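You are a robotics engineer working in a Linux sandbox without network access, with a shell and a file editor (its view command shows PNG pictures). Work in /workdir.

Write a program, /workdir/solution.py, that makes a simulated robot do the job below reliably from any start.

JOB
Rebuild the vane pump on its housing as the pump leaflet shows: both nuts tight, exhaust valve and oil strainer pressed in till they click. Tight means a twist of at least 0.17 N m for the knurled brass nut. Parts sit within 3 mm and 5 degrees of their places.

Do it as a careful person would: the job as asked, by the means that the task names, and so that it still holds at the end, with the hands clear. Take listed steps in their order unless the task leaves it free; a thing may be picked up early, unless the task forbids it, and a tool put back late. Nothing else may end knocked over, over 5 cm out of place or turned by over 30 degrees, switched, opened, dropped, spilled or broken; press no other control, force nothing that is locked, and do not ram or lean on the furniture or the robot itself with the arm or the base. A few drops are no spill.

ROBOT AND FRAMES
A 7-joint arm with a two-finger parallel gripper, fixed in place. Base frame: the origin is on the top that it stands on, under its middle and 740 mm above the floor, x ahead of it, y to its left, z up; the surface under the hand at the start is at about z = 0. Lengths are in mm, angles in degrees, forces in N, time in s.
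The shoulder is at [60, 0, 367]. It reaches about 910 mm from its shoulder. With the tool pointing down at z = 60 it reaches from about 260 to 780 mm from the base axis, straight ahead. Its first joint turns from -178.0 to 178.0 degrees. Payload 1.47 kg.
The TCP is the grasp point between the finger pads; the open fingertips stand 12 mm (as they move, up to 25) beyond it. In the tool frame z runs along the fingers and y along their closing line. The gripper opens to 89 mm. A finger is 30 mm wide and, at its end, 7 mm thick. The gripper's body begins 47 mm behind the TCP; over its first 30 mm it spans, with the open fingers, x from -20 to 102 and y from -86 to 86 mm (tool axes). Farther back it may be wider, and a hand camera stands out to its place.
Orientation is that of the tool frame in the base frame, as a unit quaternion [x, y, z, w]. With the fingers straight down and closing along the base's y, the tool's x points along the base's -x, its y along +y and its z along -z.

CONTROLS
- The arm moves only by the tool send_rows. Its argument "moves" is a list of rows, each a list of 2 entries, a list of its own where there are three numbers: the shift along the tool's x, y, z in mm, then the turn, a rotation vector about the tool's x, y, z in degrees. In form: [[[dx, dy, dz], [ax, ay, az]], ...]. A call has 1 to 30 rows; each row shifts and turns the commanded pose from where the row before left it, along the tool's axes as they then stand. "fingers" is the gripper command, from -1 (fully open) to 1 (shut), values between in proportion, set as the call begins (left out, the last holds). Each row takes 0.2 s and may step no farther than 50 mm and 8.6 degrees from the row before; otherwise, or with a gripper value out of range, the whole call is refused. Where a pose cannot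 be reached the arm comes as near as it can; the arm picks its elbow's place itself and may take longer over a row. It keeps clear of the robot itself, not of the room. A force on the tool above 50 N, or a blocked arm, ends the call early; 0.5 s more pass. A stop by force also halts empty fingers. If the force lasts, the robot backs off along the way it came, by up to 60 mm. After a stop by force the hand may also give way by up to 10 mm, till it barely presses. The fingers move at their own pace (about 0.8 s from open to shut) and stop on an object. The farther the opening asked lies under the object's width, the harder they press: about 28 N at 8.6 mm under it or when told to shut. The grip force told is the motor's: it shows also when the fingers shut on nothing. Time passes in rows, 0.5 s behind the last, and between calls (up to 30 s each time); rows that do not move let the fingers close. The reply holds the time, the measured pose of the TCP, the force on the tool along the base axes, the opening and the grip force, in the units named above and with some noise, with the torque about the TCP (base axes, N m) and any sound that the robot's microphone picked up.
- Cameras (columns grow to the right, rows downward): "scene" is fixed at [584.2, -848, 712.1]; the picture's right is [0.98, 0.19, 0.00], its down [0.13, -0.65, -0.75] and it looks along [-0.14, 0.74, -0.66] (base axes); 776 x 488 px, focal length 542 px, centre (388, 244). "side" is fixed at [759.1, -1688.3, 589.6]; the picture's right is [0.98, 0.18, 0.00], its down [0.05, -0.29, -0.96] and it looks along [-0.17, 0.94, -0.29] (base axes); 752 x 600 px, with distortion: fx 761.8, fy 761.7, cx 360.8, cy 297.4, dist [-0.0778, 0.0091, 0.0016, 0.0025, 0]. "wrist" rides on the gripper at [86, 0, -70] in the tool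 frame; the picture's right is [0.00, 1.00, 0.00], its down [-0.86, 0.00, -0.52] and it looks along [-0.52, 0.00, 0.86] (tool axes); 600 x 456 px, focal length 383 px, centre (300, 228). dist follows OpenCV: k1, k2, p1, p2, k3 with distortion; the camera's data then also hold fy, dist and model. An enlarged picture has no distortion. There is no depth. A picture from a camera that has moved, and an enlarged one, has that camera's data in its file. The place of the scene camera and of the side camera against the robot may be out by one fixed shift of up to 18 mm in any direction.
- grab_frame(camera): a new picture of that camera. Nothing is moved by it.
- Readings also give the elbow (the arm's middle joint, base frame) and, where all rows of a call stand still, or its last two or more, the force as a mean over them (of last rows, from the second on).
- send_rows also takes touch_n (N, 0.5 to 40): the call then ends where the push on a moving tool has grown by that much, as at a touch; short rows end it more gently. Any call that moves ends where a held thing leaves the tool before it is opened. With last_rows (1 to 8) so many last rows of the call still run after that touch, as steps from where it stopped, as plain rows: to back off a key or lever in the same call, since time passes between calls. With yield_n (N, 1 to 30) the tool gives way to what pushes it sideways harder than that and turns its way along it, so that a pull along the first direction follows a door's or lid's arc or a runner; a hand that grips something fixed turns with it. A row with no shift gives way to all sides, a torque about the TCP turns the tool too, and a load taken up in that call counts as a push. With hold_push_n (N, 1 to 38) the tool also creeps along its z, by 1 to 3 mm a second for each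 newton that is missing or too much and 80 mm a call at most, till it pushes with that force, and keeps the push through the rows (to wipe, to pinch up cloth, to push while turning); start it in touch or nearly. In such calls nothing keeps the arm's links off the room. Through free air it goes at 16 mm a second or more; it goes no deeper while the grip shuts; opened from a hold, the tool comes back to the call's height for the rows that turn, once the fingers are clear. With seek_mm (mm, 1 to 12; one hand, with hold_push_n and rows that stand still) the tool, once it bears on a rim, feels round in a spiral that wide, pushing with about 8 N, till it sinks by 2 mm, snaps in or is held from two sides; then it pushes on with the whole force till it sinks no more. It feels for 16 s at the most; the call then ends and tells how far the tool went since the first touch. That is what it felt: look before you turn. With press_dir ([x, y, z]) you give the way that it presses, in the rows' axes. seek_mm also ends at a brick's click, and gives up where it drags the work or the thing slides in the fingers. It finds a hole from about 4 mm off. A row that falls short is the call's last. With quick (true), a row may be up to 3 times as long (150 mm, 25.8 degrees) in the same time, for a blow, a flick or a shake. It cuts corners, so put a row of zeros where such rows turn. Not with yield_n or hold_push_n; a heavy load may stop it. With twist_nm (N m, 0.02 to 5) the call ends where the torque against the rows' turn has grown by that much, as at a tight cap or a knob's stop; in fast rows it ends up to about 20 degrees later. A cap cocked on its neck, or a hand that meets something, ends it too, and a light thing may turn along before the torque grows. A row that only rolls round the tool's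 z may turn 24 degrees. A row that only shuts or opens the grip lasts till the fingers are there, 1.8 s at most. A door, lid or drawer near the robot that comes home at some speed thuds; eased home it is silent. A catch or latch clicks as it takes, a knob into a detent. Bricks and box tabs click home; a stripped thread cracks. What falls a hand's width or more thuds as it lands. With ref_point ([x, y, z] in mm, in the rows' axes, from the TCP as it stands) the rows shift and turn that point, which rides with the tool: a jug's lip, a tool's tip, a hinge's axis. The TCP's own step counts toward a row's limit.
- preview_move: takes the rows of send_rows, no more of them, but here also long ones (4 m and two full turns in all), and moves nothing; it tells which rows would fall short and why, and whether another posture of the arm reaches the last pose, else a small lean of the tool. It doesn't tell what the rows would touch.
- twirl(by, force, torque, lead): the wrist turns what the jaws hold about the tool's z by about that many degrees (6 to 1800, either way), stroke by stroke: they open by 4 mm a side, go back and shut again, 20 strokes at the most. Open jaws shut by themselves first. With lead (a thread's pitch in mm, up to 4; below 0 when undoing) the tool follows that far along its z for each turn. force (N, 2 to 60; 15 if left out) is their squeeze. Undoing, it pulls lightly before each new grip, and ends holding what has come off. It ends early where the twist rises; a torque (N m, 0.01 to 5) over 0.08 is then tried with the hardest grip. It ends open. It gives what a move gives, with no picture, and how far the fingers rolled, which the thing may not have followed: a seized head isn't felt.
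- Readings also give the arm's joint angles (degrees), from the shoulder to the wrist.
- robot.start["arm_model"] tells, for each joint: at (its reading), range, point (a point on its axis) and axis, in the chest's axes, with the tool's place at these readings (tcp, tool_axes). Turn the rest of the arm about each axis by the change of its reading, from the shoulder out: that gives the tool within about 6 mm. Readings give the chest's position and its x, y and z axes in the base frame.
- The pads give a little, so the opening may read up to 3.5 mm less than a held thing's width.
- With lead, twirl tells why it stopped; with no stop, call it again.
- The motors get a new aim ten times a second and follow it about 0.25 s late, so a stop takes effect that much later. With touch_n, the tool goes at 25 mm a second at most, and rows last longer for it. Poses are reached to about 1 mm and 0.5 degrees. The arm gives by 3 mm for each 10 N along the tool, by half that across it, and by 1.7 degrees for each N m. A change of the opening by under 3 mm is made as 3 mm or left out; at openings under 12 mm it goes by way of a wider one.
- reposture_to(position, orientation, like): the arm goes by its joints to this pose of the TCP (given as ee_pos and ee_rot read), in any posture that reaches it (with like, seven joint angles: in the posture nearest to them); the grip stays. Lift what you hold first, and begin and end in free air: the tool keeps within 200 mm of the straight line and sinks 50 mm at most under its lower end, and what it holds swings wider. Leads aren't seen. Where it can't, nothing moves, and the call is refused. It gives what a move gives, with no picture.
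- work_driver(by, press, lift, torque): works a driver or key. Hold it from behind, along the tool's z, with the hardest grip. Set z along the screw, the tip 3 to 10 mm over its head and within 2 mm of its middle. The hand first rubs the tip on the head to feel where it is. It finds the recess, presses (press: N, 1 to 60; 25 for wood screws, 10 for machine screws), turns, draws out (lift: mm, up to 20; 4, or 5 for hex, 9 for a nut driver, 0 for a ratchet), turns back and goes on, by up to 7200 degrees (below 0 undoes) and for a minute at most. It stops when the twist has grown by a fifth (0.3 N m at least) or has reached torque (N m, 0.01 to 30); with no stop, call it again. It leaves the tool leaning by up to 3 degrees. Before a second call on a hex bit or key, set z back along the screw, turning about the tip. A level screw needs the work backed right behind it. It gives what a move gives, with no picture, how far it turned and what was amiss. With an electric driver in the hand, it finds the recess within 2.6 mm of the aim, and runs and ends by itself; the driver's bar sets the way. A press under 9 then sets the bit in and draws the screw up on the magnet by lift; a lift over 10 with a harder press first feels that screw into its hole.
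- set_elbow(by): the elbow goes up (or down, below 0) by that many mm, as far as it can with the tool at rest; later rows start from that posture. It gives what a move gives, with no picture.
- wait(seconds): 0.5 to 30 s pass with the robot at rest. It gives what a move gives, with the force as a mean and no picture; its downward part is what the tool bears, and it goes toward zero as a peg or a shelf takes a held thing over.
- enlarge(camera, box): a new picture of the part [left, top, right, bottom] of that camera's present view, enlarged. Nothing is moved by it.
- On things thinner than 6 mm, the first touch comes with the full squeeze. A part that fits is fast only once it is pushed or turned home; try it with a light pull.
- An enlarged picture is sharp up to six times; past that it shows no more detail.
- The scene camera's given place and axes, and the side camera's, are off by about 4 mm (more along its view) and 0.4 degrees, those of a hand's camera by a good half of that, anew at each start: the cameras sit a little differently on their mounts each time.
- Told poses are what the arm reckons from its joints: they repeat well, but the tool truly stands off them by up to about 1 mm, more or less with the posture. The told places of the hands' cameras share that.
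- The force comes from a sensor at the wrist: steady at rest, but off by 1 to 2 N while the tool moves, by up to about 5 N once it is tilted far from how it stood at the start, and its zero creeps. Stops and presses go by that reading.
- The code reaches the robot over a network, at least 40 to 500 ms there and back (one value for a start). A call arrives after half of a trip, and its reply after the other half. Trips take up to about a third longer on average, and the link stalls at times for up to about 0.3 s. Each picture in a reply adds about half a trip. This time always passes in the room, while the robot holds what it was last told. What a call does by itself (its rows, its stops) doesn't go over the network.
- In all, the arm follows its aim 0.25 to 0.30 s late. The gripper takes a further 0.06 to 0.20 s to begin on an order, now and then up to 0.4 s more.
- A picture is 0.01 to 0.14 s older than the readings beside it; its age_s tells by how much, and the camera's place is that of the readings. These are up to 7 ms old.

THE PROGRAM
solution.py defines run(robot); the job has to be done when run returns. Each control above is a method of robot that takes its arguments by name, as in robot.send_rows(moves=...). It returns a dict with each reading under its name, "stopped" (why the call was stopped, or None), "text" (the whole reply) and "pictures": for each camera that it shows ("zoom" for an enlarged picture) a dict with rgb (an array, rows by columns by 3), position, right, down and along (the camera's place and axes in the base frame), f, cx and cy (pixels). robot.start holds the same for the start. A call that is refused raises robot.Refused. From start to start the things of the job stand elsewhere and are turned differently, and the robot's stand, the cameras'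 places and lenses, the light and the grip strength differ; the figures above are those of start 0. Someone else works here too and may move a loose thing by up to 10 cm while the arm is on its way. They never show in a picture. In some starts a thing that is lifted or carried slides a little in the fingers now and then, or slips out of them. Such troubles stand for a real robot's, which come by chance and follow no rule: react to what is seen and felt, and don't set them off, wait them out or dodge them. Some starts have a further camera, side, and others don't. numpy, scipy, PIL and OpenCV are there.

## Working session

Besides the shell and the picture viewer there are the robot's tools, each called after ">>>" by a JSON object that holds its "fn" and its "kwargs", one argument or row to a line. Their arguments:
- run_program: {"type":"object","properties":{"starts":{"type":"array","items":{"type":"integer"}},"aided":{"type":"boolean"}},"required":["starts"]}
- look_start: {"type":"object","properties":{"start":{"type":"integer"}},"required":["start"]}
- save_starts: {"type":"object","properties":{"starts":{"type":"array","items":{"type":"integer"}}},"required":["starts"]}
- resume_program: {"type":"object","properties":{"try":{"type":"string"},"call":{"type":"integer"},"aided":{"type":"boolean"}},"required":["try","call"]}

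Start 0 reads:
time_s: 0.0
ee_pos: [482.3, -225.0, 342.8]
ee_rot: [0.0, 1.0, 0.0, 0.0]
wrist_force: [0.0, 0.0, 0.0]
moment: [0.0, 0.0, 0.0]
opening: 88.9
grasp_force: 0.1
joint angles: [-34.3, 1.2, 6.3, 113.0, -0.1, 65.9, 152.0]
elbow: [111.0, -28.1, 659.1]
chest position: [0.0, -0.1, 367.0]
chest axes: [[1.0, 0.0, 0.0], [0.0, 1.0, 0.0], [0.0, 0.0, 1.0]]
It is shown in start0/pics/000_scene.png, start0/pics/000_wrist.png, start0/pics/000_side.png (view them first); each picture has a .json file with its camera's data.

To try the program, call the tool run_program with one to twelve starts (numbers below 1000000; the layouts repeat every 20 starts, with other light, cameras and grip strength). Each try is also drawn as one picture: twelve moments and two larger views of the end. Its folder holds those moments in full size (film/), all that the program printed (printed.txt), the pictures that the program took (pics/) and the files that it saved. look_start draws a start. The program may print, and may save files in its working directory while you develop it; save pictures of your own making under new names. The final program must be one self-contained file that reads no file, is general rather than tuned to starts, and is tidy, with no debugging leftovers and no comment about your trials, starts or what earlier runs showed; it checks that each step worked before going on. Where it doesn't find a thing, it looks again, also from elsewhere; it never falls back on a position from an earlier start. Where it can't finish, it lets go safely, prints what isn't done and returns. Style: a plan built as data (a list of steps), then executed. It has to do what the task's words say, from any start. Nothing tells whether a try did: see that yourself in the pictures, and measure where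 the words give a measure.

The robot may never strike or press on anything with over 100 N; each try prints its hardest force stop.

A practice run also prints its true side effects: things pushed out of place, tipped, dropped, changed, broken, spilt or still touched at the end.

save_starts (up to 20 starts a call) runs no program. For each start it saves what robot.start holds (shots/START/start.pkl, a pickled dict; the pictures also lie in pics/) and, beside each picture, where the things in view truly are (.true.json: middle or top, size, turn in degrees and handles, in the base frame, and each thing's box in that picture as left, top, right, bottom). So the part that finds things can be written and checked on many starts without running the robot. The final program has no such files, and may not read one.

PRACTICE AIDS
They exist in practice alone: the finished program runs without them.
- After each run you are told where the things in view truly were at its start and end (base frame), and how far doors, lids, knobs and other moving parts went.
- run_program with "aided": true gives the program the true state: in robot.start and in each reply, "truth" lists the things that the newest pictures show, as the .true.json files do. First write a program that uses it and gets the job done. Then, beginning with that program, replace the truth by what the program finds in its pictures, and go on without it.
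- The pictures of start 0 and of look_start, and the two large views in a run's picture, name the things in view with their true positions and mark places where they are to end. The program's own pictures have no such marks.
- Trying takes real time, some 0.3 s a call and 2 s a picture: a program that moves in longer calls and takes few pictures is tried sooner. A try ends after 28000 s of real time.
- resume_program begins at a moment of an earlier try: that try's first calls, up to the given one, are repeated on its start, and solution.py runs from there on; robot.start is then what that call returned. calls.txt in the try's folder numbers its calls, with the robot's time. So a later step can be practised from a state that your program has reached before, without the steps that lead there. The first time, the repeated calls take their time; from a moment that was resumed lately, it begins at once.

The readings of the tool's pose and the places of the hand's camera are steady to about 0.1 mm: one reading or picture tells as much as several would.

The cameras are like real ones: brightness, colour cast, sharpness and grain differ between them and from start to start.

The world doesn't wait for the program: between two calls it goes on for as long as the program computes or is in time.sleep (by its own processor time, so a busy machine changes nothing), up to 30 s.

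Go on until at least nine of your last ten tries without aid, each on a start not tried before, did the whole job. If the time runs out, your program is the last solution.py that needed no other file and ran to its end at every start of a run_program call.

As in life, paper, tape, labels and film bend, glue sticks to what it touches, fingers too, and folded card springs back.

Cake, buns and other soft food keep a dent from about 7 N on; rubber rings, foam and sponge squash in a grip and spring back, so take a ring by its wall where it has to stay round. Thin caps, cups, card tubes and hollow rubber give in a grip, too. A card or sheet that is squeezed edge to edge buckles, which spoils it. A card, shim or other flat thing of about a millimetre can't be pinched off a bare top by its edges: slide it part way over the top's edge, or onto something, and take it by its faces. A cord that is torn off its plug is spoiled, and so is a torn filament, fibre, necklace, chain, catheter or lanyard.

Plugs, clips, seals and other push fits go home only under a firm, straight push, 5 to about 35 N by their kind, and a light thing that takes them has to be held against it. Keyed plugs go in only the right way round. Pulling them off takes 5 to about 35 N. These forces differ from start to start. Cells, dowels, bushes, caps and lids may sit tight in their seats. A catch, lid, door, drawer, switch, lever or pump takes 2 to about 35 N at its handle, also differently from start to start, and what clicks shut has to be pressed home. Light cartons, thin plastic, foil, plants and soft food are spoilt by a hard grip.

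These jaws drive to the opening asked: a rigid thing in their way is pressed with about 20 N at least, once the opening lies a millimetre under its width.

```bash
cd /workdir && ls -laR . | head -50 && cat start0/pics/*.json; nproc; free -g; python3 -c "import cv2, scipy, numpy; print(cv2.__version__, scipy.__version__, numpy.__version__)"
```

```text
.:
total 16
drwxr-xr-x  4 agent agent 4096 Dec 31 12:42 .
drwxr-xr-x 22 root  root  4096 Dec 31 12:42 ..
drwxr-xr-x  2 agent agent 4096 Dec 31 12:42 pics
drwxr-xr-x  3 agent agent 4096 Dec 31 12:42 start0

./pics:
total 8
drwxr-xr-x 2 agent agent 4096 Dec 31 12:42 .
drwxr-xr-x 4 agent agent 4096 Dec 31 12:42 ..

./start0:
total 12
drwxr-xr-x 3 agent agent 4096 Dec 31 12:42 .
drwxr-xr-x 4 agent agent 4096 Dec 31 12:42 ..
drwxr-xr-x 2 agent agent 4096 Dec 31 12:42 pics

./start0/pics:
total 1592
drwxr-xr-x 2 agent agent   4096 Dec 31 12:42 .
drwxr-xr-x 3 agent agent   4096 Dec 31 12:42 ..
-rw-r--r-- 1 agent agent    192 Jan  1  1970 000_scene.json
-rw-r--r-- 1 agent agent 600884 Jan  1  1970 000_scene.png
-rw-r--r-- 1 agent agent    272 Jan  1  1970 000_side.json
-rw-r--r-- 1 agent agent 627036 Jan  1  1970 000_side.png
-rw-r--r-- 1 agent agent    192 Jan  1  1970 000_wrist.json
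-rw-r--r-- 1 agent agent 373698 Jan  1  1970 000_wrist.png
{"position": [584.2, -848.0, 712.1], "right": [0.9818, 0.19, 0.0], "down": [0.1253, -0.6471, -0.752], "along": [-0.1429, 0.7383, -0.6592], "f": 541.7, "cx": 388.0, "cy": 244.0, "age_s": 0.091}{"position": [759.1, -1688.3, 589.6], "right": [0.9835, 0.1811, 0.0], "down": [0.0527, -0.286, -0.9568], "along": [-0.1732, 0.941, -0.2908], "f": 761.8, "cx": 360.8, "cy": 297.4, "fy": 761.7, "dist": [-0.0778, 0.0091, 0.0016, 0.0025, 0], "model": "radial", "age_s": 0.058}{"position": [397.1, -225.5, 413.6], "right": [0.0011, 1.0, 0.001], "down": [0.8553, -0.0015, 0.5183], "along": [0.5183, 0.0002, -0.8553], "f": 382.9, "cx": 300.0, "cy": 228.0, "age_s": 0.036}2
               total        used        free      shared  buff/cache   available
Mem:               3           0           3           0           0           3
Swap:              0           0           0
4.12.0 1.16.1 2.3.5
```

View /workdir/start0/pics/000_scene.png

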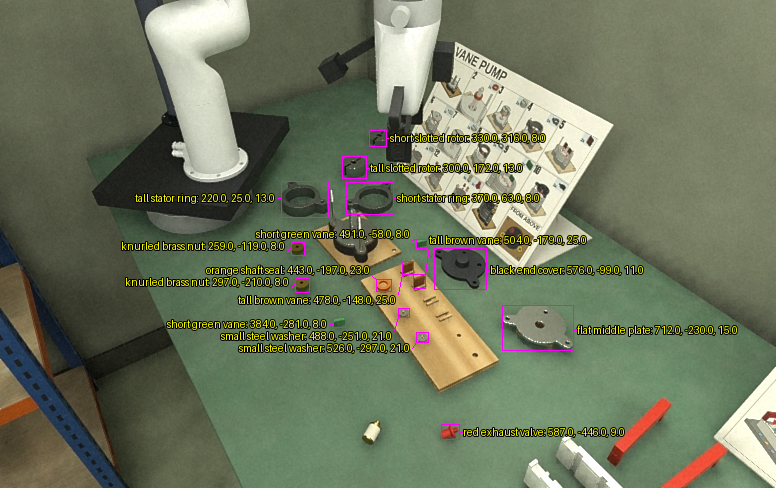

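View /workdir/start0/pics/000_wrist.png

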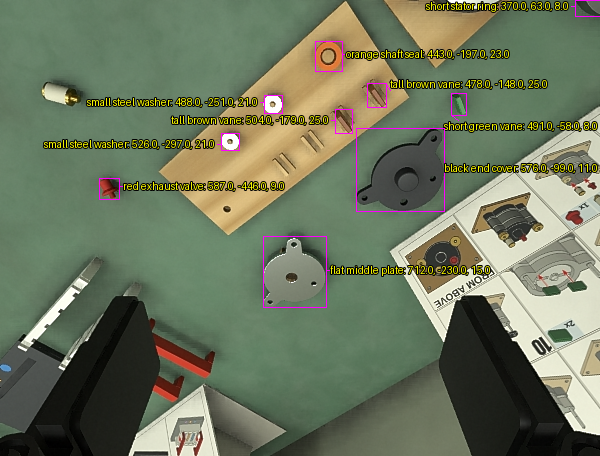

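View /workdir/start0/pics/000_side.png

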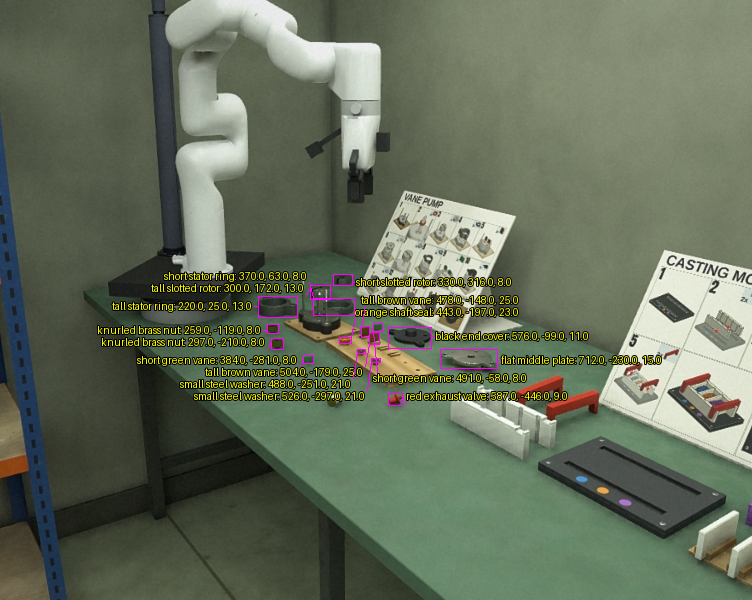

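>>> {"fn": "save_starts", "kwargs": {
  "starts": [0,1,2,3,4,5,6,7,8,9,10,11,12,13,14,15,16,17,18,19]
}}

```text
shots/0: start.pkl, pics/000_scene.true.json, pics/000_wrist.true.json, pics/000_side.true.json
shots/1: start.pkl, pics/000_scene.true.json, pics/000_wrist.true.json, pics/000_side.true.json
shots/2: start.pkl, pics/000_scene.true.json, pics/000_wrist.true.json, pics/000_side.true.json
shots/3: start.pkl, pics/000_scene.true.json, pics/000_wrist.true.json, pics/000_side.true.json
shots/4: start.pkl, pics/000_scene.true.json, pics/000_wrist.true.json, pics/000_side.true.json
shots/5: start.pkl, pics/000_scene.true.json, pics/000_wrist.true.json, pics/000_side.true.json
shots/6: start.pkl, pics/000_scene.true.json, pics/000_wrist.true.json, pics/000_side.true.json
shots/7: start.pkl, pics/000_scene.true.json, pics/000_wrist.true.json, pics/000_side.true.json
shots/8: start.pkl, pics/000_scene.true.json, pics/000_wrist.true.json, pics/000_side.true.json
shots/9: start.pkl, pics/000_scene.true.json, pics/000_wrist.true.json, pics/000_side.true.json
shots/10: start.pkl, pics/000_scene.true.json, pics/000_wrist.true.json, pics/000_side.true.json
shots/11: start.pkl, pics/000_scene.true.json, pics/000_wrist.true.json, pics/000_side.true.json
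shots/12: start.pkl, pics/000_scene.true.json, pics/000_wrist.true.json, pics/000_side.true.json
shots/13: start.pkl, pics/000_scene.true.json, pics/000_wrist.true.json, pics/000_side.true.json
shots/14: start.pkl, pics/000_scene.true.json, pics/000_wrist.true.json, pics/000_side.true.json
shots/15: start.pkl, pics/000_scene.true.json, pics/000_wrist.true.json, pics/000_side.true.json
shots/16: start.pkl, pics/000_scene.true.json, pics/000_wrist.true.json, pics/000_side.true.json
shots/17: start.pkl, pics/000_scene.true.json, pics/000_wrist.true.json, pics/000_side.true.json
shots/18: start.pkl, pics/000_scene.true.json, pics/000_wrist.true.json, pics/000_side.true.json
shots/19: start.pkl, pics/000_scene.true.json, pics/000_wrist.true.json, pics/000_side.true.json
```

```bash
cd /workdir; ls shots/0 shots/0/pics; cat shots/0/pics/000_scene.true.json; echo; python3 -c "
import pickle
d=pickle.load(open('shots/0/start.pkl','rb'))
for k,v in d.items():
    if k=='pictures':
        for c,p in v.items(): print(c,{a:(b.shape if a=='rgb' else b) for a,b in p.items()})
    else: print(k,v)
"
```

```text
shots/0:
pics
start.pkl

shots/0/pics:
000_scene.json
000_scene.png
000_scene.true.json
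000_side.json
000_side.png
000_side.true.json
000_wrist.json
000_wrist.png
000_wrist.true.json
{"time_s": 0.0, "things": [{"name": "orange shaft seal", "centre": [443.0, -197.0, 23.0], "size": [25.0, 25.0, 6.0], "yaw": -50.0, "tilt": 0, "foot_top_z": [20.0, 26.0], "box": [376, 279, 391, 291]}, {"name": "tall slotted rotor", "centre": [300.0, 172.0, 13.0], "size": [54.0, 54.0, 26.0], "yaw": -122.0, "tilt": 0, "foot_top_z": [0.0, 26.0], "box": [342, 156, 366, 178]}, {"name": "tall stator ring", "centre": [220.0, 25.0, 13.0], "size": [118.0, 81.0, 26.0], "yaw": 148.0, "tilt": 0, "foot_top_z": [0.0, 26.0], "box": [281, 181, 328, 217]}, {"name": "tall brown vane", "centre": [478.0, -148.0, 25.0], "size": [20.0, 5.0, 25.0], "yaw": 40.0, "tilt": 0, "foot_top_z": [12.0, 37.0], "box": [402, 261, 413, 274]}, {"name": "tall brown vane", "centre": [504.0, -179.0, 25.0], "size": [20.0, 5.0, 25.0], "yaw": 40.0, "tilt": 0, "foot_top_z": [12.0, 37.0], "box": [413, 274, 425, 288]}, {"name": "short slotted rotor", "centre": [330.0, 316.0, 8.0], "size": [54.0, 54.0, 16.0], "yaw": 71.0, "tilt": 0, "foot_top_z": [0.0, 16.0], "box": [369, 130, 386, 146]}, {"name": "short stator ring", "centre": [370.0, 63.0, 8.0], "size": [118.0, 81.0, 16.0], "yaw": -129.0, "tilt": 0, "foot_top_z": [0.0, 16.0], "box": [346, 182, 393, 214]}, {"name": "short green vane", "centre": [491.0, -58.0, 8.0], "size": [20.0, 5.0, 15.0], "yaw": -149.0, "tilt": 0, "foot_top_z": [0.0, 15.0], "box": [416, 239, 427, 248]}, {"name": "short green vane", "centre": [384.0, -281.0, 8.0], "size": [20.0, 5.0, 15.0], "yaw": 27.0, "tilt": 0, "foot_top_z": [0.0, 15.0], "box": [333, 317, 345, 327]}, {"name": "flat middle plate", "centre": [712.0, -230.0, 15.0], "size": [118.0, 81.0, 6.0], "yaw": -19.0, "tilt": 0, "foot_top_z": [12.0, 18.0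], "box": [502, 305, 573, 350]}, {"name": "black end cover", "centre": [576.0, -99.0, 11.0], "size": [118.0, 81.0, 22.0], "yaw": -44.0, "tilt": 0, "foot_top_z": [0.0, 22.0], "box": [434, 248, 486, 289]}, {"name": "small steel washer", "centre": [488.0, -251.0, 21.0], "size": [18.0, 18.0, 2.0], "yaw": -50.0, "tilt": 0, "foot_top_z": [20.0, 22.0], "box": [398, 308, 409, 317]}, {"name": "small steel washer", "centre": [526.0, -297.0, 21.0], "size": [18.0, 18.0, 2.0], "yaw": -50.0, "tilt": 0, "foot_top_z": [20.0, 22.0], "box": [416, 332, 428, 342]}, {"name": "knurled brass nut", "centre": [297.0, -210.0, 8.0], "size": [25.0, 25.0, 15.0], "yaw": -155.0, "tilt": 0, "foot_top_z": [0.0, 15.0], "box": [295, 278, 309, 292]}, {"name": "knurled brass nut", "centre": [259.0, -119.0, 8.0], "size": [25.0, 25.0, 15.0], "yaw": 91.0, "tilt": 0, "foot_top_z": [0.0, 15.0], "box": [291, 242, 304, 255]}, {"name": "red exhaust valve", "centre": [587.0, -446.0, 9.0], "size": [20.0, 20.0, 24.0], "yaw": -155.0, "tilt": 106, "foot_top_z": [-4.0, 21.0], "box": [441, 424, 459, 439]}]}
stopped None
text time_s: 0.0
ee_pos: [482.3, -225.0, 342.8]
ee_rot: [0.0, 1.0, 0.0, 0.0]
wrist_force: [0.0, 0.0, 0.0]
moment: [0.0, 0.0, 0.0]
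opening: 88.9
grasp_force: 0.1
joint angles: [-34.3, 1.2, 6.3, 113.0, -0.1, 65.9, 152.0]
elbow: [111.0, -28.1, 659.1]
chest position: [0.0, -0.1, 367.0]
chest axes: [[1.0, 0.0, 0.0], [0.0, 1.0, 0.0], [0.0, 0.0, 1.0]]
time_s 0.0
ee_pos [482.3, -225.0, 342.8]
ee_rot [0.0, 1.0, 0.0, 0.0]
wrist_force [0.0, 0.0, 0.0]
moment [0.0, 0.0, 0.0]
opening 88.9
grasp_force 0.1
joint angles [-34.3, 1.2, 6.3, 113.0, -0.1, 65.9, 152.0]
elbow [111.0, -28.1, 659.1]
chest position [0.0, -0.1, 367.0]
chest axes [[1.0, 0.0, 0.0], [0.0, 1.0, 0.0], [0.0, 0.0, 1.0]]
scene {'position': array([ 584.2, -848. ,  712.1]), 'right': array([0.9818, 0.19  , 0.    ]), 'down': array([ 0.1253, -0.6471, -0.752 ]), 'along': array([-0.1429,  0.7383, -0.6592]), 'f': 541.7, 'cx': 388.0, 'cy': 244.0, 'age_s': 0.091, 'rgb': (488, 776, 3)}
wrist {'position': array([ 397.1, -225.5,  413.6]), 'right': array([0.0011, 1.    , 0.001 ]), 'down': array([ 0.8553, -0.0015,  0.5183]), 'along': array([ 5.183e-01,  2.000e-04, -8.553e-01]), 'f': 382.9, 'cx': 300.0, 'cy': 228.0, 'age_s': 0.036, 'rgb': (456, 600, 3)}
side {'position': array([  759.1, -1688.3,   589.6]), 'right': array([0.9835, 0.1811, 0.    ]), 'down': array([ 0.0527, -0.286 , -0.9568]), 'along': array([-0.1732,  0.941 , -0.2908]), 'f': 761.8, 'cx': 360.8, 'cy': 297.4, 'fy': 761.7, 'dist': array([-0.0778,  0.0091,  0.0016,  0.0025,  0.    ]), 'model': 'radial', 'age_s': 0.058, 'rgb': (600, 752, 3)}
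arm_model {'at': [-34.27, 1.17, 6.28, 112.95, -0.15, 65.89, 152.05], 'range': [[-175.0, 175.0], [-116.0, 118.0], [-175.0, 175.0], [-3.0, 181.0], [-175.0, 175.0], [-95.0, 178.0], [-175.0, 175.0]], 'point': [[60.0, 0.0, 0.0], [60.0, 0.0, 0.0], [65.0, -3.4, 293.0], [111.3, -28.0, 291.9], [415.4, -189.4, 222.7], [415.4, -189.4, 222.7], [482.5, -225.0, 125.7]], 'axis': [[0.0, 0.0, 1.0], [0.5631, 0.8264, 0.0], [0.0169, -0.0115, 0.9998], [0.4693, 0.8831, 0.0022], [0.8064, -0.4275, -0.4086], [0.4683, 0.8835, -0.0001], [-0.0003, 0.0, -1.0]], 'slides': [False, False, False, False, False, False, False], 'tcp': [482.5, -225.0, -24.1], 'tool_axes': [[-1.0, -0.0004, 0.0003], [-0.0004, 1.0, 0.0], [-0.0003, 0.0, -1.0]]}
```

```bash
cd /workdir && mkdir -p dev v && python3 -c "
import pickle,cv2,numpy as np,json
ims=[]
for s in range(20):
    d=pickle.load(open(f'shots/{s}/start.pkl','rb'))
    p=d['pictures']
    print(s,d['ee_pos'],d['ee_rot'],d['chest position'],list(p), p['scene']['position'],p['scene']['f'],p['scene']['rgb'].shape,p['wrist']['f'],p['wrist']['rgb'].shape,p['wrist'].get('dist'),p['scene'].get('dist'))
    ims.append(cv2.resize(p['scene']['rgb'][:,:,::-1],(776,488)))
for k in range(5):
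    a=ims[4*k:4*k+4]
    cv2.imwrite(f'v/m{k}.jpg',np.vstack([np.hstack(a[:2]),np.hstack(a[2:])]))
"
```

```text
0 [482.3, -225.0, 342.8] [0.0, 1.0, 0.0, 0.0] [0.0, -0.1, 367.0] ['scene', 'wrist', 'side'] [ 584.2 -848.   712.1] 541.7 (488, 776, 3) 382.9 (456, 600, 3) None None
1 [386.9, 141.2, 395.0] [-0.001, 1.0, 0.0, 0.0] [0.0, 0.1, 367.0] ['scene', 'wrist', 'side'] [ 462.8 -904.8  691.6] 591.4 (488, 776, 3) 382.9 (456, 600, 3) None None
2 [417.8, 199.8, 319.6] [0.001, 1.0, 0.0, 0.0] [-0.0, 0.0, 367.0] ['scene', 'wrist', 'side'] [1079.2 -136.8  755.4] 617.6 (488, 776, 3) 382.9 (456, 600, 3) None None
3 [445.5, -126.0, 340.9] [-0.001, 1.0, 0.0, 0.0] [-0.0, 0.1, 366.9] ['scene', 'wrist', 'side'] [  671.6 -1029.5  1105.4] 670.4 (488, 776, 3) 382.9 (456, 600, 3) None None
4 [368.8, 142.5, 394.9] [0.0, 1.0, 0.0, -0.001] [-0.1, 0.2, 366.9] ['scene', 'wrist', 'side'] [ 429.3 -784.8  865.4] 595.4 (488, 776, 3) 382.9 (456, 600, 3) None None
5 [365.8, 174.8, 310.5] [0.0, 1.0, 0.0, -0.001] [-0.1, 0.1, 366.9] ['scene', 'wrist', 'side'] [ 641.4 -681.9  847. ] 603.8 (488, 776, 3) 382.9 (456, 600, 3) None None
6 [410.5, -21.2, 328.8] [0.001, 1.0, 0.0, 0.0] [0.1, -0.1, 367.1] ['scene', 'wrist', 'side'] [1058.  -139.3  658.3] 659.8 (488, 776, 3) 382.9 (456, 600, 3) None None
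7 [437.2, -153.3, 337.2] [-0.002, 1.0, 0.0, 0.001] [-0.0, 0.0, 367.2] ['scene', 'wrist', 'side'] [  -61.9 -1114.4   770.1] 577.9 (488, 776, 3) 382.9 (456, 600, 3) None None
8 [358.2, 158.3, 344.8] [-0.001, 1.0, -0.001, 0.001] [0.3, 0.1, 367.2] ['scene', 'wrist', 'side'] [1109.1 -237.5  679.2] 622.5 (488, 776, 3) 382.9 (456, 600, 3) None None
9 [303.9, -371.5, 305.6] [0.0, 1.0, 0.0, 0.0] [-0.1, -0.1, 367.0] ['scene', 'wrist', 'side'] [ 753.2 -791.3  679.2] 629.6 (488, 776, 3) 382.9 (456, 600, 3) None None
10 [414.1, -248.5, 356.0] [0.0, 1.0, 0.0, 0.0] [0.1, 0.1, 367.0] ['scene', 'wrist', 'side'] [ 785.9 -849.   639.1] 591.9 (488, 776, 3) 382.9 (456, 600, 3) None None
11 [134.8, 343.7, 380.5] [0.001, 1.0, 0.0, 0.0] [0.1, -0.2, 366.8] ['scene', 'wrist', 'side'] [1137.7  -95.7  721.6] 472.2 (488, 776, 3) 382.9 (456, 600, 3) None None
12 [459.1, 250.6, 367.8] [0.0, 1.0, 0.0, 0.0] [0.1, 0.2, 366.9] ['scene', 'wrist', 'side'] [ 902.5 -361.2  849.1] 564.7 (488, 776, 3) 382.9 (456, 600, 3) None None
13 [401.5, -230.0, 349.1] [0.0, 1.0, 0.0, 0.0] [0.0, 0.0, 367.0] ['scene', 'wrist', 'side'] [ 561.1 -811.2  858.6] 670.4 (488, 776, 3) 382.9 (456, 600, 3) None None
14 [419.2, -8.1, 328.3] [0.0, 1.0, 0.0, 0.0] [-0.1, -0.0, 367.0] ['scene', 'wrist', 'side'] [ 479.1 -756.1  916. ] 645.4 (488, 776, 3) 382.9 (456, 600, 3) None None
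15 [375.2, -270.5, 393.0] [-0.002, 1.0, 0.0, -0.001] [0.0, 0.0, 366.9] ['scene', 'wrist', 'side'] [ 530.8 -841.8  802. ] 670.4 (488, 776, 3) 382.9 (456, 600, 3) None None
16 [248.2, -407.8, 383.5] [0.001, 1.0, 0.001, 0.0] [0.1, 0.2, 366.8] ['scene', 'wrist', 'side'] [ 408.2 -691.2  943. ] 667.9 (488, 776, 3) 382.9 (456, 600, 3) None None
17 [-91.3, -378.1, 323.4] [0.0, 1.0, 0.0, 0.0] [-0.0, 0.0, 366.9] ['scene', 'wrist', 'side'] [ -189.6 -1024.1   762.2] 595.2 (488, 776, 3) 382.9 (456, 600, 3) None None
18 [489.8, -22.8, 329.1] [0.001, 1.0, 0.0, 0.0] [0.0, -0.0, 367.0] ['scene', 'wrist', 'side'] [ 733.3 -825.3  622.8] 652.0 (488, 776, 3) 382.9 (456, 600, 3) None None
19 [258.9, -394.2, 320.0] [0.0, 1.0, 0.0, 0.0] [0.1, -0.1, 367.1] ['scene', 'wrist', 'side'] [ -289.8 -1173.2   939.6] 670.4 (488, 776, 3) 382.9 (456, 600, 3) None None
```

View /workdir/v/m0.jpg

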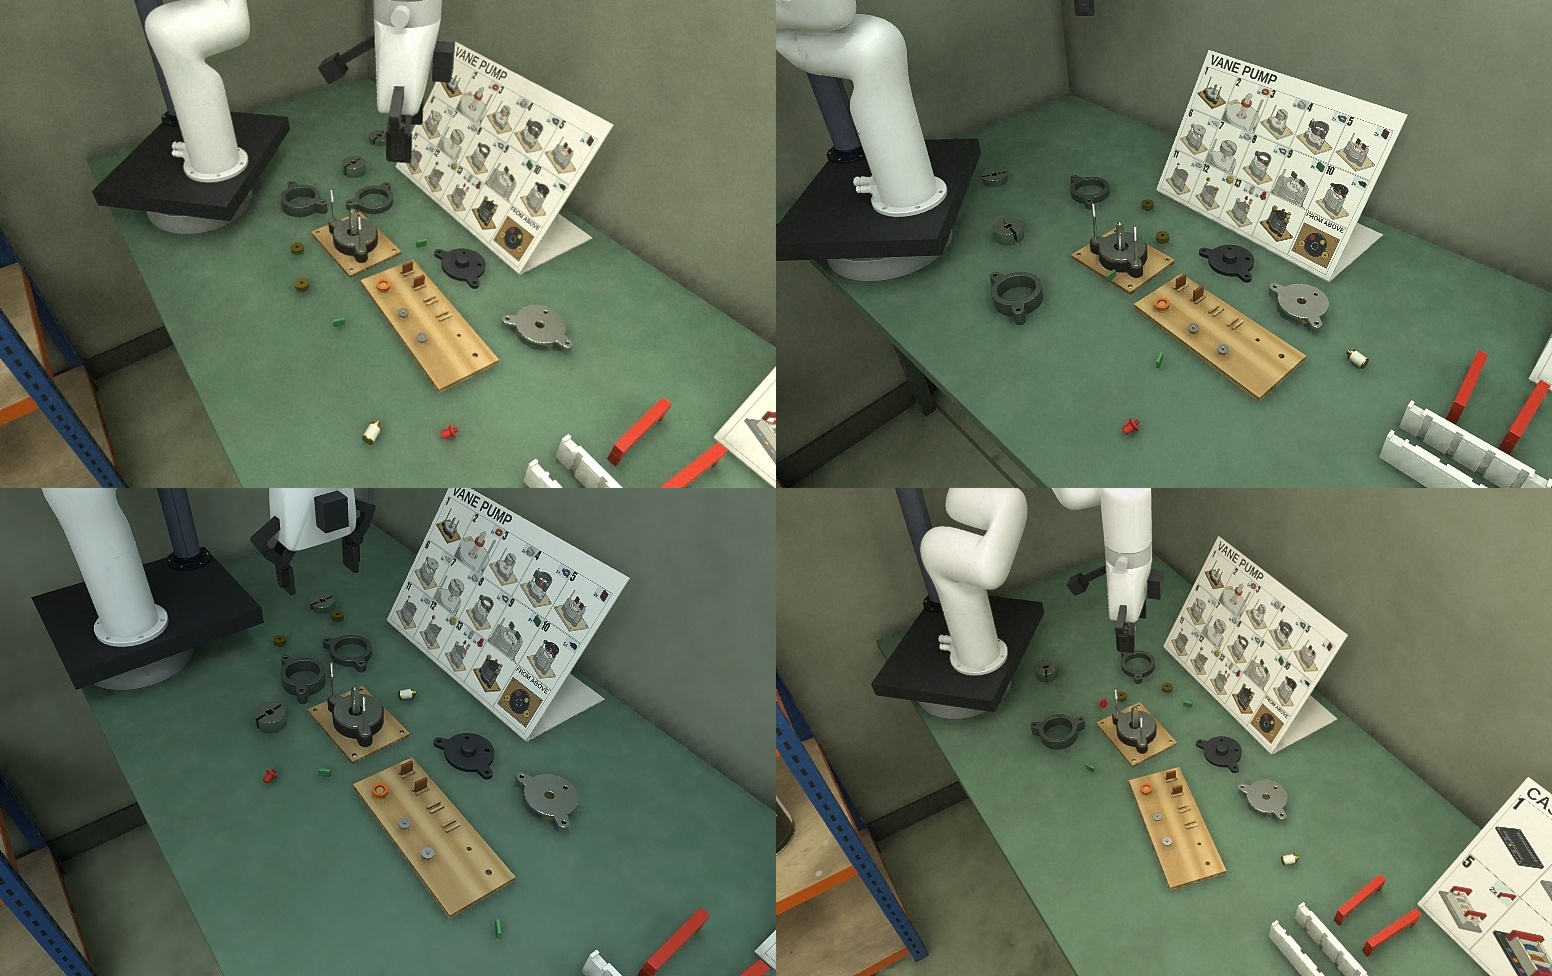

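```bash
cd /workdir && cat > solution.py <<'EOF'
import numpy as np, cv2
def run(robot):
    def z(name, cam, box):
        r = robot.enlarge(camera=cam, box=box)
        p = r['pictures']['zoom']
        print(name, {k:(v.shape if k=='rgb' else v) for k,v in p.items()}, r['text'])
        cv2.imwrite(name+'.png', p['rgb'][:,:,::-1])
    z('all','scene',[370,40,640,290])
    for i,(x,y) in enumerate([(405,55),(470,70),(530,95),(390,110),(450,130),(510,150),(375,150),(440,175),(490,195)]):
        z(f'l{i}','scene',[x,y,x+110,y+85])
    z('housing','scene',[290,195,410,300])
    z('tray','scene',[350,270,540,405])
EOF
```

```text
(no output)
```

>>> {"fn": "run_program", "kwargs": {
  "starts": [1],
  "aided": true
}}

```text
start 1: the program ran to its end; ended at 2 s after 12 calls; force stops 0; side effects: none; picture: runs/002_start1/film.png
truly, at the start (base frame, mm): orange shaft seal middle [496.0, -218.0, 23.0], turned -49.0 degrees; tall slotted rotor middle [219.0, 7.0, 13.0], turned -55.0 degrees; tall stator ring middle [259.0, -169.0, 13.0], turned -60.0 degrees; tall brown vane middle [531.0, -168.0, 25.0], turned 41.0 degrees; tall brown vane middle [557.0, -199.0, 25.0], turned 41.0 degrees; short slotted rotor middle [156.0, 216.0, 8.0], turned 20.0 degrees; short stator ring middle [365.0, 153.0, 8.0], turned -69.0 degrees; short green vane middle [414.0, -135.0, 16.0], turned -130.0 degrees; short green vane middle [487.0, -322.0, 8.0], turned -111.0 degrees; flat middle plate middle [727.0, -216.0, 15.0], turned -62.0 degrees; black end cover middle [628.0, -90.0, 11.0], turned -48.0 degrees; small steel washer middle [542.0, -271.0, 21.0], turned -49.0 degrees; small steel washer middle [581.0, -316.0, 21.0], turned -49.0 degrees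; knurled brass nut middle [508.0, -23.0, 8.0], turned 0.0 degrees; knurled brass nut middle [484.0, 88.0, 8.0], turned -176.0 degrees; red exhaust valve middle [444.0, -434.0, 9.0], turned -152.0 degrees
truly, at the end (base frame, mm): orange shaft seal middle [496.0, -218.0, 23.0], turned -49.0 degrees; tall slotted rotor middle [219.0, 7.0, 13.0], turned -55.0 degrees; tall stator ring middle [259.0, -169.0, 13.0], turned -60.0 degrees; tall brown vane middle [531.0, -168.0, 25.0], turned 41.0 degrees; tall brown vane middle [557.0, -199.0, 25.0], turned 41.0 degrees; short slotted rotor middle [156.0, 216.0, 8.0], turned 20.0 degrees; short stator ring middle [365.0, 153.0, 8.0], turned -69.0 degrees; short green vane middle [414.0, -135.0, 16.0], turned -130.0 degrees; short green vane middle [487.0, -322.0, 8.0], turned -111.0 degrees; flat middle plate middle [727.0, -216.0, 15.0], turned -62.0 degrees; black end cover middle [628.0, -90.0, 11.0], turned -48.0 degrees; small steel washer middle [542.0, -271.0, 21.0], turned -49.0 degrees; small steel washer middle [581.0, -316.0, 21.0], turned -49.0 degrees; knurled brass nut middle [508.0, -23.0, 8.0], turned 0.0 degrees; knurled brass nut middle [484.0, 88.0, 8.0], turned -176.0 degrees; red exhaust valve middle [444.0, -434.0, 9.0], turned -152.0 degrees
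 times; it has an f, cx and cy of its own
l3 {'position': array([ 462.8, -904.8,  691.6]), 'right': array([ 0.9984, -0.0562,  0.    ]), 'down': array([-0.0344, -0.6116, -0.7904]), 'along': array([ 0.0444,  0.7892, -0.6126]), 'f': 3395.2, 'cx': 60.8, 'cy': 769.3, 'age_s': 0.027, 'rgb': (488, 776, 3)} 5.74 times; it has an f, cx and cy of its own
l4 {'position': array([ 462.8, -904.8,  691.6]), 'right': array([ 0.9984, -0.0562,  0.    ]), 'down': array([-0.0344, -0.6116, -0.7904]), 'along': array([ 0.0444,  0.7892, -0.6126]), 'f': 3395.2, 'cx': -283.7, 'cy': 654.5, 'age_s': 0.023, 'rgb': (488, 776, 3)} 5.74 times; it has an f, cx and cy of its own
l5 {'position': array([ 462.8, -904.8,  691.6]), 'right': array([ 0.9984, -0.0562,  0.    ]), 'down': array([-0.0344, -0.6116, -0.7904]), 'along': array([ 0.0444,  0.7892, -0.6126]), 'f': 3395.2, 'cx': -628.2, 'cy': 539.7, 'age_s': 0.019, 'rgb': (488, 776, 3)} 5.74 times; it has an f, cx and cy of its own
l6 {'position': array([ 462.8, -904.8,  691.6]), 'right': array([ 0.9984, -0.0562,  0.    ]), 'down': array([-0.0344, -0.6116, -0.7904]), 'along': array([ 0.0444,  0.7892, -0.6126]), 'f': 3395.2, 'cx': 146.9, 'cy': 539.7, 'age_s': 0.039, 'rgb': (488, 776, 3)} 5.74 times; it has an f, cx and cy of its own
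l7 {'position': array([ 462.8, -904.8,  691.6]), 'right': array([ 0.9984, -0.0562,  0.    ]), 'down': array([-0.0344, -0.6116, -0.7904]), 'along': array([ 0.0444,  0.7892, -0.6126]), 'f': 3395.2, 'cx': -226.3, 'cy': 396.1, 'age_s': 0.035, 'rgb': (488, 776, 3)} 5.74 times; it has an f, cx and cy of its own
l8 {'position': array([ 462.8, -904.8,  691.6]), 'right': array([ 0.9984, -0.0562,  0.    ]), 'down': array([-0.0344, -0.6116, -0.7904]), 'along': array([ 0.0444,  0.7892, -0.6126]), 'f': 3395.2, 'cx': -513.4, 'cy': 281.3, 'age_s': 0.031, 'rgb': (488, 776, 3)} 5.74 times; it has an f, cx and cy of its own
housing {'position': array([ 462.8, -904.8,  691.6]), 'right': array([ 0.9984, -0.0562,  0.    ]), 'down': array([-0.0344, -0.6116, -0.7904]), 'along': array([ 0.0444,  0.7892, -0.6126]), 'f': 2748.5, 'cx': 564.6, 'cy': 227.7, 'age_s': 0.027, 'rgb': (488, 776, 3)} 4.65 times; it has an f, cx and cy of its own
tray {'position': array([ 462.8, -904.8,  691.6]), 'right': array([ 0.9984, -0.0562,  0.    ]), 'down': array([-0.0344, -0.6116, -0.7904]), 'along': array([ 0.0444,  0.7892, -0.6126]), 'f': 2137.7, 'cx': 182.0, 'cy': -94.0, 'age_s': 0.023, 'rgb': (488, 776, 3)} 3.61 times; it has an f, cx and cy of its own
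```

```bash
cd /workdir && ls runs runs/002_start1 runs/002_start1/pics; cat runs/002_start1/calls.txt
```

```text
runs:
002_start1

runs/002_start1:
all.png
calls.txt
film
film.png
housing.png
l0.png
l1.png
l2.png
l3.png
l4.png
l5.png
l6.png
l7.png
l8.png
pics
printed.txt
solution.py
tray.png

runs/002_start1/pics:
000_scene.json
000_scene.png
000_side.json
000_side.png
000_wrist.json
000_wrist.png
001_zoom.json
001_zoom.png
002_zoom.json
002_zoom.png
003_zoom.json
003_zoom.png
004_zoom.json
004_zoom.png
005_zoom.json
005_zoom.png
006_zoom.json
006_zoom.png
007_zoom.json
007_zoom.png
008_zoom.json
008_zoom.png
009_zoom.json
009_zoom.png
010_zoom.json
010_zoom.png
011_zoom.json
011_zoom.png
012_zoom.json
012_zoom.png
1 0.1 s enlarge
2 0.2 s enlarge
3 0.3 s enlarge
4 0.5 s enlarge
5 0.6 s enlarge
6 0.7 s enlarge
7 0.8 s enlarge
8 1.0 s enlarge
9 1.1 s enlarge
10 1.2 s enlarge
11 1.4 s enlarge
12 1.5 s enlarge
```

View /workdir/runs/002_start1/all.png

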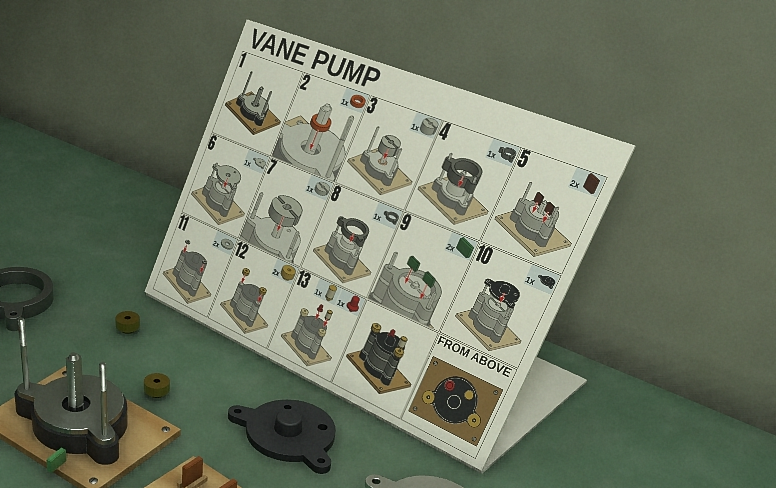

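```bash
cd /workdir && cat > dev/base.py <<'EOF'
import numpy as np, cv2, json, pickle
from scipy.spatial.transform import Rotation as Rot
def ray(p,u,v):
    d=np.array(p['along'])+np.array(p['right'])*(u-p['cx'])/p['f']+np.array(p['down'])*(v-p['cy'])/p['f']
    return d/np.linalg.norm(d)
def onz(p,u,v,z=0):
    d=ray(p,u,v);o=np.array(p['position']);return o+d*(z-o[2])/d[2]
def proj(p,X):
    d=np.asarray(X,float)-np.array(p['position'])
    w=d@np.array(p['along'])
    return np.stack([p['cx']+p['f']*(d@np.array(p['right']))/w,p['cy']+p['f']*(d@np.array(p['down']))/w],-1)
def down(yaw):
    return Rot.from_euler('z',yaw,degrees=True).as_matrix()@np.diag([-1.,1,-1])
CAMP=np.array([86.,0,-70]);CAMA=np.array([-0.52,0,0.855])
class Arm:
    def __init__(s,robot):
        s.r=robot;s.last=robot.start
    @property
    def p(s): return np.array(s.last['ee_pos'])
    @property
    def R(s): return Rot.from_quat(s.last['ee_rot']).as_matrix()
    def rows(s,p,R,step=45,ang=8):
        p0,R0=s.p,s.R
        rv=Rot.from_matrix(R0.T@R).as_rotvec()
        n=int(max(1,np.ceil(np.linalg.norm(p-p0)/step),np.ceil(np.degrees(np.linalg.norm(rv))/ang)))
        out=[];Rc=R0
        for i in range(n):
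            out.append([(Rc.T@((p-p0)/n)).tolist(),np.degrees(rv/n).tolist()])
            Rc=Rc@Rot.from_rotvec(rv/n).as_matrix()
        return out
    def go(s,p,R=None,step=45,**k):
        R=s.R if R is None else R
        rows=s.rows(np.array(p,float),R,step)
        for i in range(0,len(rows),30):
            s.last=s.r.send_rows(moves=rows[i:i+30],**k)
            if s.last['stopped']: print('STOP',s.last['stopped']);break
        return s.last
    def zoom(s,name,X,half,cam='wrist'):
        p=s.r.grab_frame(camera=cam)['pictures'][cam] if cam not in s.last.get('pictures',{}) else s.last['pictures'][cam]
        u,v=proj(p,X);d=(np.array(X)-p['position'])@p['along'];h=half*p['f']/d
        H,W=p['rgb'].shape[:2]
        r=s.r.enlarge(camera=cam,box=[int(max(0,u-h*W/H)),int(max(0,v-h)),int(min(W,u+h*W/H)),int(min(H,v+h))])
        z=r['pictures']['zoom'];save(name,z);return z
def save(name,z):
    cv2.imwrite(name+'.png',z['rgb'][:,:,::-1])
    json.dump({k:(np.asarray(v).tolist()) for k,v in z.items() if k!='rgb'},open(name+'.json','w'))
def load(name):
    p=json.load(open(name+'.json'));p={k:(np.array(v) if isinstance(v,list) else v) for k,v in p.items()};p['rgb']=cv2.imread(name+'.png')[:,:,::-1].copy();return p
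EOF
python3 -c "
import sys;sys.path.insert(0,'dev')
from base import *
p=load('runs/002_start1/pics/001_zoom')
print(onz(p,146,293),onz(p,484,474),onz(p,586,380),onz(p,75,403,35))
p=load('runs/002_start1/pics/000_scene')
print(onz(p,580,358,9))
"
python3 - <<'EOF'
import json,numpy as np
for s in range(20):
    T={}
    for c in ['scene','wrist','side']:
        for t in json.load(open(f'/workdir/shots/{s}/pics/000_{c}.true.json'))['things']:
            T[(t['name'],tuple(t['centre']))]=t
    print(s,' '.join(f"{t['name'].split()[0][:2]}{t['name'].split()[-1][:3]}({t['centre'][0]:.0f},{t['centre'][1]:.0f},{t['centre'][2]:.0f}{'/t%d'%t['tilt'] if t['tilt'] else ''})" for t in T.values()))
EOF
```

```text
[508.56713986 177.04617005   0.        ] [ 798.66451625 -141.64686047    0.        ] [939.57183954  -8.13609526   0.        ] [431.97824585 -61.74977599  35.        ]
[ 785.73840063 -322.05146995    9.        ]
0 orsea(443,-197,23) tarot(300,172,13) tarin(220,25,13) tavan(478,-148,25) tavan(504,-179,25) shrot(330,316,8) shrin(370,63,8) shvan(491,-58,8) shvan(384,-281,8) flpla(712,-230,15) blcov(576,-99,11) smwas(488,-251,21) smwas(526,-297,21) knnut(297,-210,8) knnut(259,-119,8) reval(587,-446,9/t106)
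1 orsea(496,-218,23) tarot(219,7,13) tarin(259,-169,13) tavan(531,-168,25) tavan(557,-199,25) shrot(156,216,8) shrin(365,153,8) shvan(414,-135,16) shvan(487,-322,8) flpla(727,-216,15) blcov(628,-90,11) smwas(542,-271,21) smwas(581,-316,21) knnut(508,-23,8) knnut(484,88,8) reval(444,-434,9/t106)
2 orsea(570,192,23) tarot(323,130,13) tarin(258,229,13) tavan(558,251,25) tavan(598,249,25) shrot(63,382,8) shrin(235,346,8) shvan(837,198,8) shvan(480,146,8) flpla(720,406,15) blcov(572,368,11) smwas(640,189,21) smwas(700,186,21) knnut(132,245,8) knnut(123,383,8) reval(438,71,8/t106)
3 orsea(489,-235,23) tarot(181,72,13) tarin(267,-111,13) tavan(532,-193,25) tavan(552,-228,25) shrot(328,274,8) shrin(390,142,8) shvan(360,-193,8) shvan(530,31,8) flpla(731,-202,15) blcov(627,-92,11) smwas(523,-296,21) smwas(553,-348,21) knnut(376,24,8) knnut(475,73,8) reval(341,-3,9/t106)
4 orsea(484,-302,23) tarot(182,154,13) tarin(283,276,13) tavan(521,-255,25) tavan(545,-287,25) shrot(252,-118,8) shrin(267,43,8) shvan(705,-134,8) shvan(347,-141,16) flpla(687,-268,15) blcov(574,-129,11) smwas(526,-358,21) smwas(562,-406,21) knnut(159,-109,8) knnut(502,-61,8) reval(774,-123,8/t106)
5 orsea(489,-218,23) tarot(223,220,13) tarin(223,-2,13) tavan(522,-168,25) tavan(549,-198,25) shrot(299,-144,8) shrin(385,70,8) shvan(509,25,8) shvan(414,-9,16) flpla(735,-220,15) blcov(627,-127,11) smwas(537,-270,21) smwas(577,-314,21) knnut(440,-296,8) knnut(521,-33,8) reval(845,-71,8/t106)
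6 orsea(442,197,23) tarot(58,336,13) tarin(183,155,13) tavan(428,255,25) tavan(468,255,25) shrot(52,253,8) shrin(173,336,8) shvan(315,366,8) shvan(336,120,8) flpla(636,441,15) blcov(482,344,11) smwas(512,197,21) smwas(572,196,21) knnut(399,100,8) knnut(383,364,8) reval(579,130,8/t106)
7 orsea(141,-580,23) tarot(45,-272,13) tarin(240,-233,13) tavan(201,-578,25) tavan(192,-617,25) shrot(312,-110,8) shrin(468,-103,8) shvan(321,-321,8) shvan(334,-636,8) flpla(320,-759,15) blcov(308,-512,11) smwas(125,-648,21) smwas(111,-706,21) knnut(102,-364,8) knnut(84,-422,8) reval(468,-697,8/t106)
8 orsea(542,190,23) tarot(184,377,13) tarin(278,188,13) tavan(527,248,25) tavan(567,248,25) shrot(47,274,8) shrin(316,350,8) shvan(481,21,8) shvan(484,318,8) flpla(770,363,15) blcov(579,380,11) smwas(612,191,21) smwas(672,191,21) knnut(468,49,8) knnut(465,155,8) reval(641,6,8/t106)
9 orsea(518,-245,23) tarot(277,128,13) tarin(226,-38,13) tavan(547,-193,25) tavan(576,-220,25) shrot(370,242,8) shrin(449,59,8) shvan(497,-40,8) shvan(763,-129,8) flpla(731,-226,15) blcov(621,-82,11) smwas(570,-293,21) smwas(614,-334,21) knnut(303,-132,8) knnut(567,24,8) reval(388,-295,8/t106)
10 orsea(490,-222,23) tarot(299,16,13) tarin(329,-252,13) tavan(521,-171,25) tavan(549,-200,25) shrot(287,259,8) shrin(363,126,8) shvan(450,81,8) shvan(743,-342,8) flpla(765,-259,15) blcov(637,-116,11) smwas(538,-273,21) smwas(580,-316,21) knnut(525,-28,8) knnut(401,-166,8) reval(470,-430,8/t106)
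11 orsea(556,197,23) tarot(179,161,13) tarin(338,106,13) tavan(541,255,25) tavan(581,255,25) shrot(72,299,8) shrin(336,363,8) shvan(473,102,8) shvan(664,123,8) flpla(712,390,15) blcov(558,376,11) smwas(626,197,21) smwas(686,197,21) knnut(181,264,8) knnut(460,371,8) reval(517,104,9/t106)
12 orsea(596,16,23) tarot(167,124,13) tarin(276,-48,13) tavan(596,76,25) tavan(634,66,25) shrot(165,210,8) shrin(57,280,8) shvan(375,-28,8) shvan(398,2,8) flpla(724,196,15) blcov(556,228,11) smwas(664,-1,21) smwas(723,-15,21) knnut(234,181,8) knnut(302,173,8) reval(516,50,9/t106)
13 orsea(415,-326,23) tarot(263,142,13) tarin(237,-73,13) tavan(437,-270,25) tavan(469,-294,25) shrot(320,243,8) shrin(404,42,8) shvan(489,-140,8) shvan(719,-371,8) flpla(695,-264,15) blcov(598,-162,11) smwas(471,-367,21) smwas(519,-403,21) knnut(280,-168,8) knnut(316,-213,8) reval(483,-66,8/t106)
14 orsea(519,-208,23) tarot(213,82,13) tarin(233,-73,13) tavan(553,-159,25) tavan(579,-189,25) shrot(358,290,8) shrin(352,113,8) shvan(494,-317,8) shvan(426,-258,8) flpla(780,-223,15) blcov(648,-111,11) smwas(564,-261,21) smwas(604,-306,21) knnut(511,34,8) knnut(343,2,8) reval(741,-439,9/t106)
15 orsea(509,-239,23) tarot(299,-184,13) tarin(227,-62,13) tavan(540,-188,25) tavan(568,-216,25) shrot(303,273,8) shrin(363,99,8) shvan(723,-372,8) shvan(530,32,8) flpla(782,-219,15) blcov(602,-70,11) smwas(559,-289,21) smwas(601,-332,21) knnut(396,-235,8) knnut(470,28,8) reval(678,-175,9/t106)
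16 orsea(509,-233,23) tarot(169,107,13) tarin(240,7,13) tavan(539,-181,25) tavan(568,-209,25) shrot(346,335,8) shrin(319,122,8) shvan(551,-43,8) shvan(493,-327,8) flpla(772,-225,15) blcov(634,-115,11) smwas(560,-282,21) smwas(603,-323,21) knnut(350,7,8) knnut(563,6,8) reval(304,-170,9/t106)
17 orsea(188,-555,23) tarot(115,-402,13) tarin(243,-266,13) tavan(246,-540,25) tavan(246,-580,25) shrot(375,-210,8) shrin(270,-134,8) shvan(284,-453,16) shvan(237,-498,3/t90) flpla(373,-723,15) blcov(347,-581,11) smwas(187,-625,21) smwas(187,-685,21) knnut(112,-504,8) knnut(400,-375,8) reval(392,-472,9/t106)
18 orsea(429,-230,23) tarot(194,-193,13) tarin(233,-6,13) tavan(462,-179,25) tavan(489,-208,25) shrot(351,268,8) shrin(313,103,8) shvan(361,-268,8) shvan(255,-163,8) flpla(715,-205,15) blcov(541,-94,11) smwas(477,-281,21) smwas(518,-325,21) knnut(232,-130,8) knnut(406,25,8) reval(334,-211,8/t106)
19 orsea(185,-415,23) tarot(104,-253,13) tarin(202,-18,13) tavan(242,-400,25) tavan(243,-440,25) shrot(341,91,8) shrin(361,-74,8) shvan(287,-170,8) shvan(147,-313,8) flpla(375,-608,15) blcov(351,-417,11) smwas(185,-485,21) smwas(185,-545,21) knnut(386,-304,8) knnut(171,-204,8) reval(488,-488,9/t106)
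```

```bash
cd /workdir && cat dev/base.py > solution.py && cat >> solution.py <<'EOF'
def view(a,X,az,el,d,up=10):
    X=np.array(X,float)
    w=np.array([np.cos(np.radians(az))*np.cos(np.radians(el)),np.sin(np.radians(az))*np.cos(np.radians(el)),-np.sin(np.radians(el))])
    tilt=58.7-up-el
    R=Rot.from_euler('z',az,degrees=True).as_matrix()@Rot.from_euler('y',-tilt,degrees=True).as_matrix()@np.diag([-1.,1,-1])
    p=X-w*d-R@CAMP
    r=a.go(p,R)
    print('view',np.round(p),r['ee_pos'],r['stopped'],r['joint angles'],list(r['pictures']))
    return r
def run(robot):
    a=Arm(robot)
    r=view(a,[698,58,135],42.3,35,430,12)
    print(r['text'])
    save('leaf',r['pictures']['wrist'])
    o=np.array([508.6,177,0]);e=np.array([290.1,-318.6,0]);u=np.array([0.74*128,0.673*128,275])
    for j in range(3):
        for i in range(5):
            a.zoom(f'L{j*5+i+1}',o+e*(0.115+0.192*i)+u*(0.73-0.285*j),52)
    H=[432,-62,40]
    for k,(az,el) in enumerate([(42,88),(42,35),(-48,35),(-10,55)]):
        r=view(a,H,az,el,300);a.zoom(f'H{k}',H,75)
    print(r['truth'])
EOF
```

```text
(no output)
```

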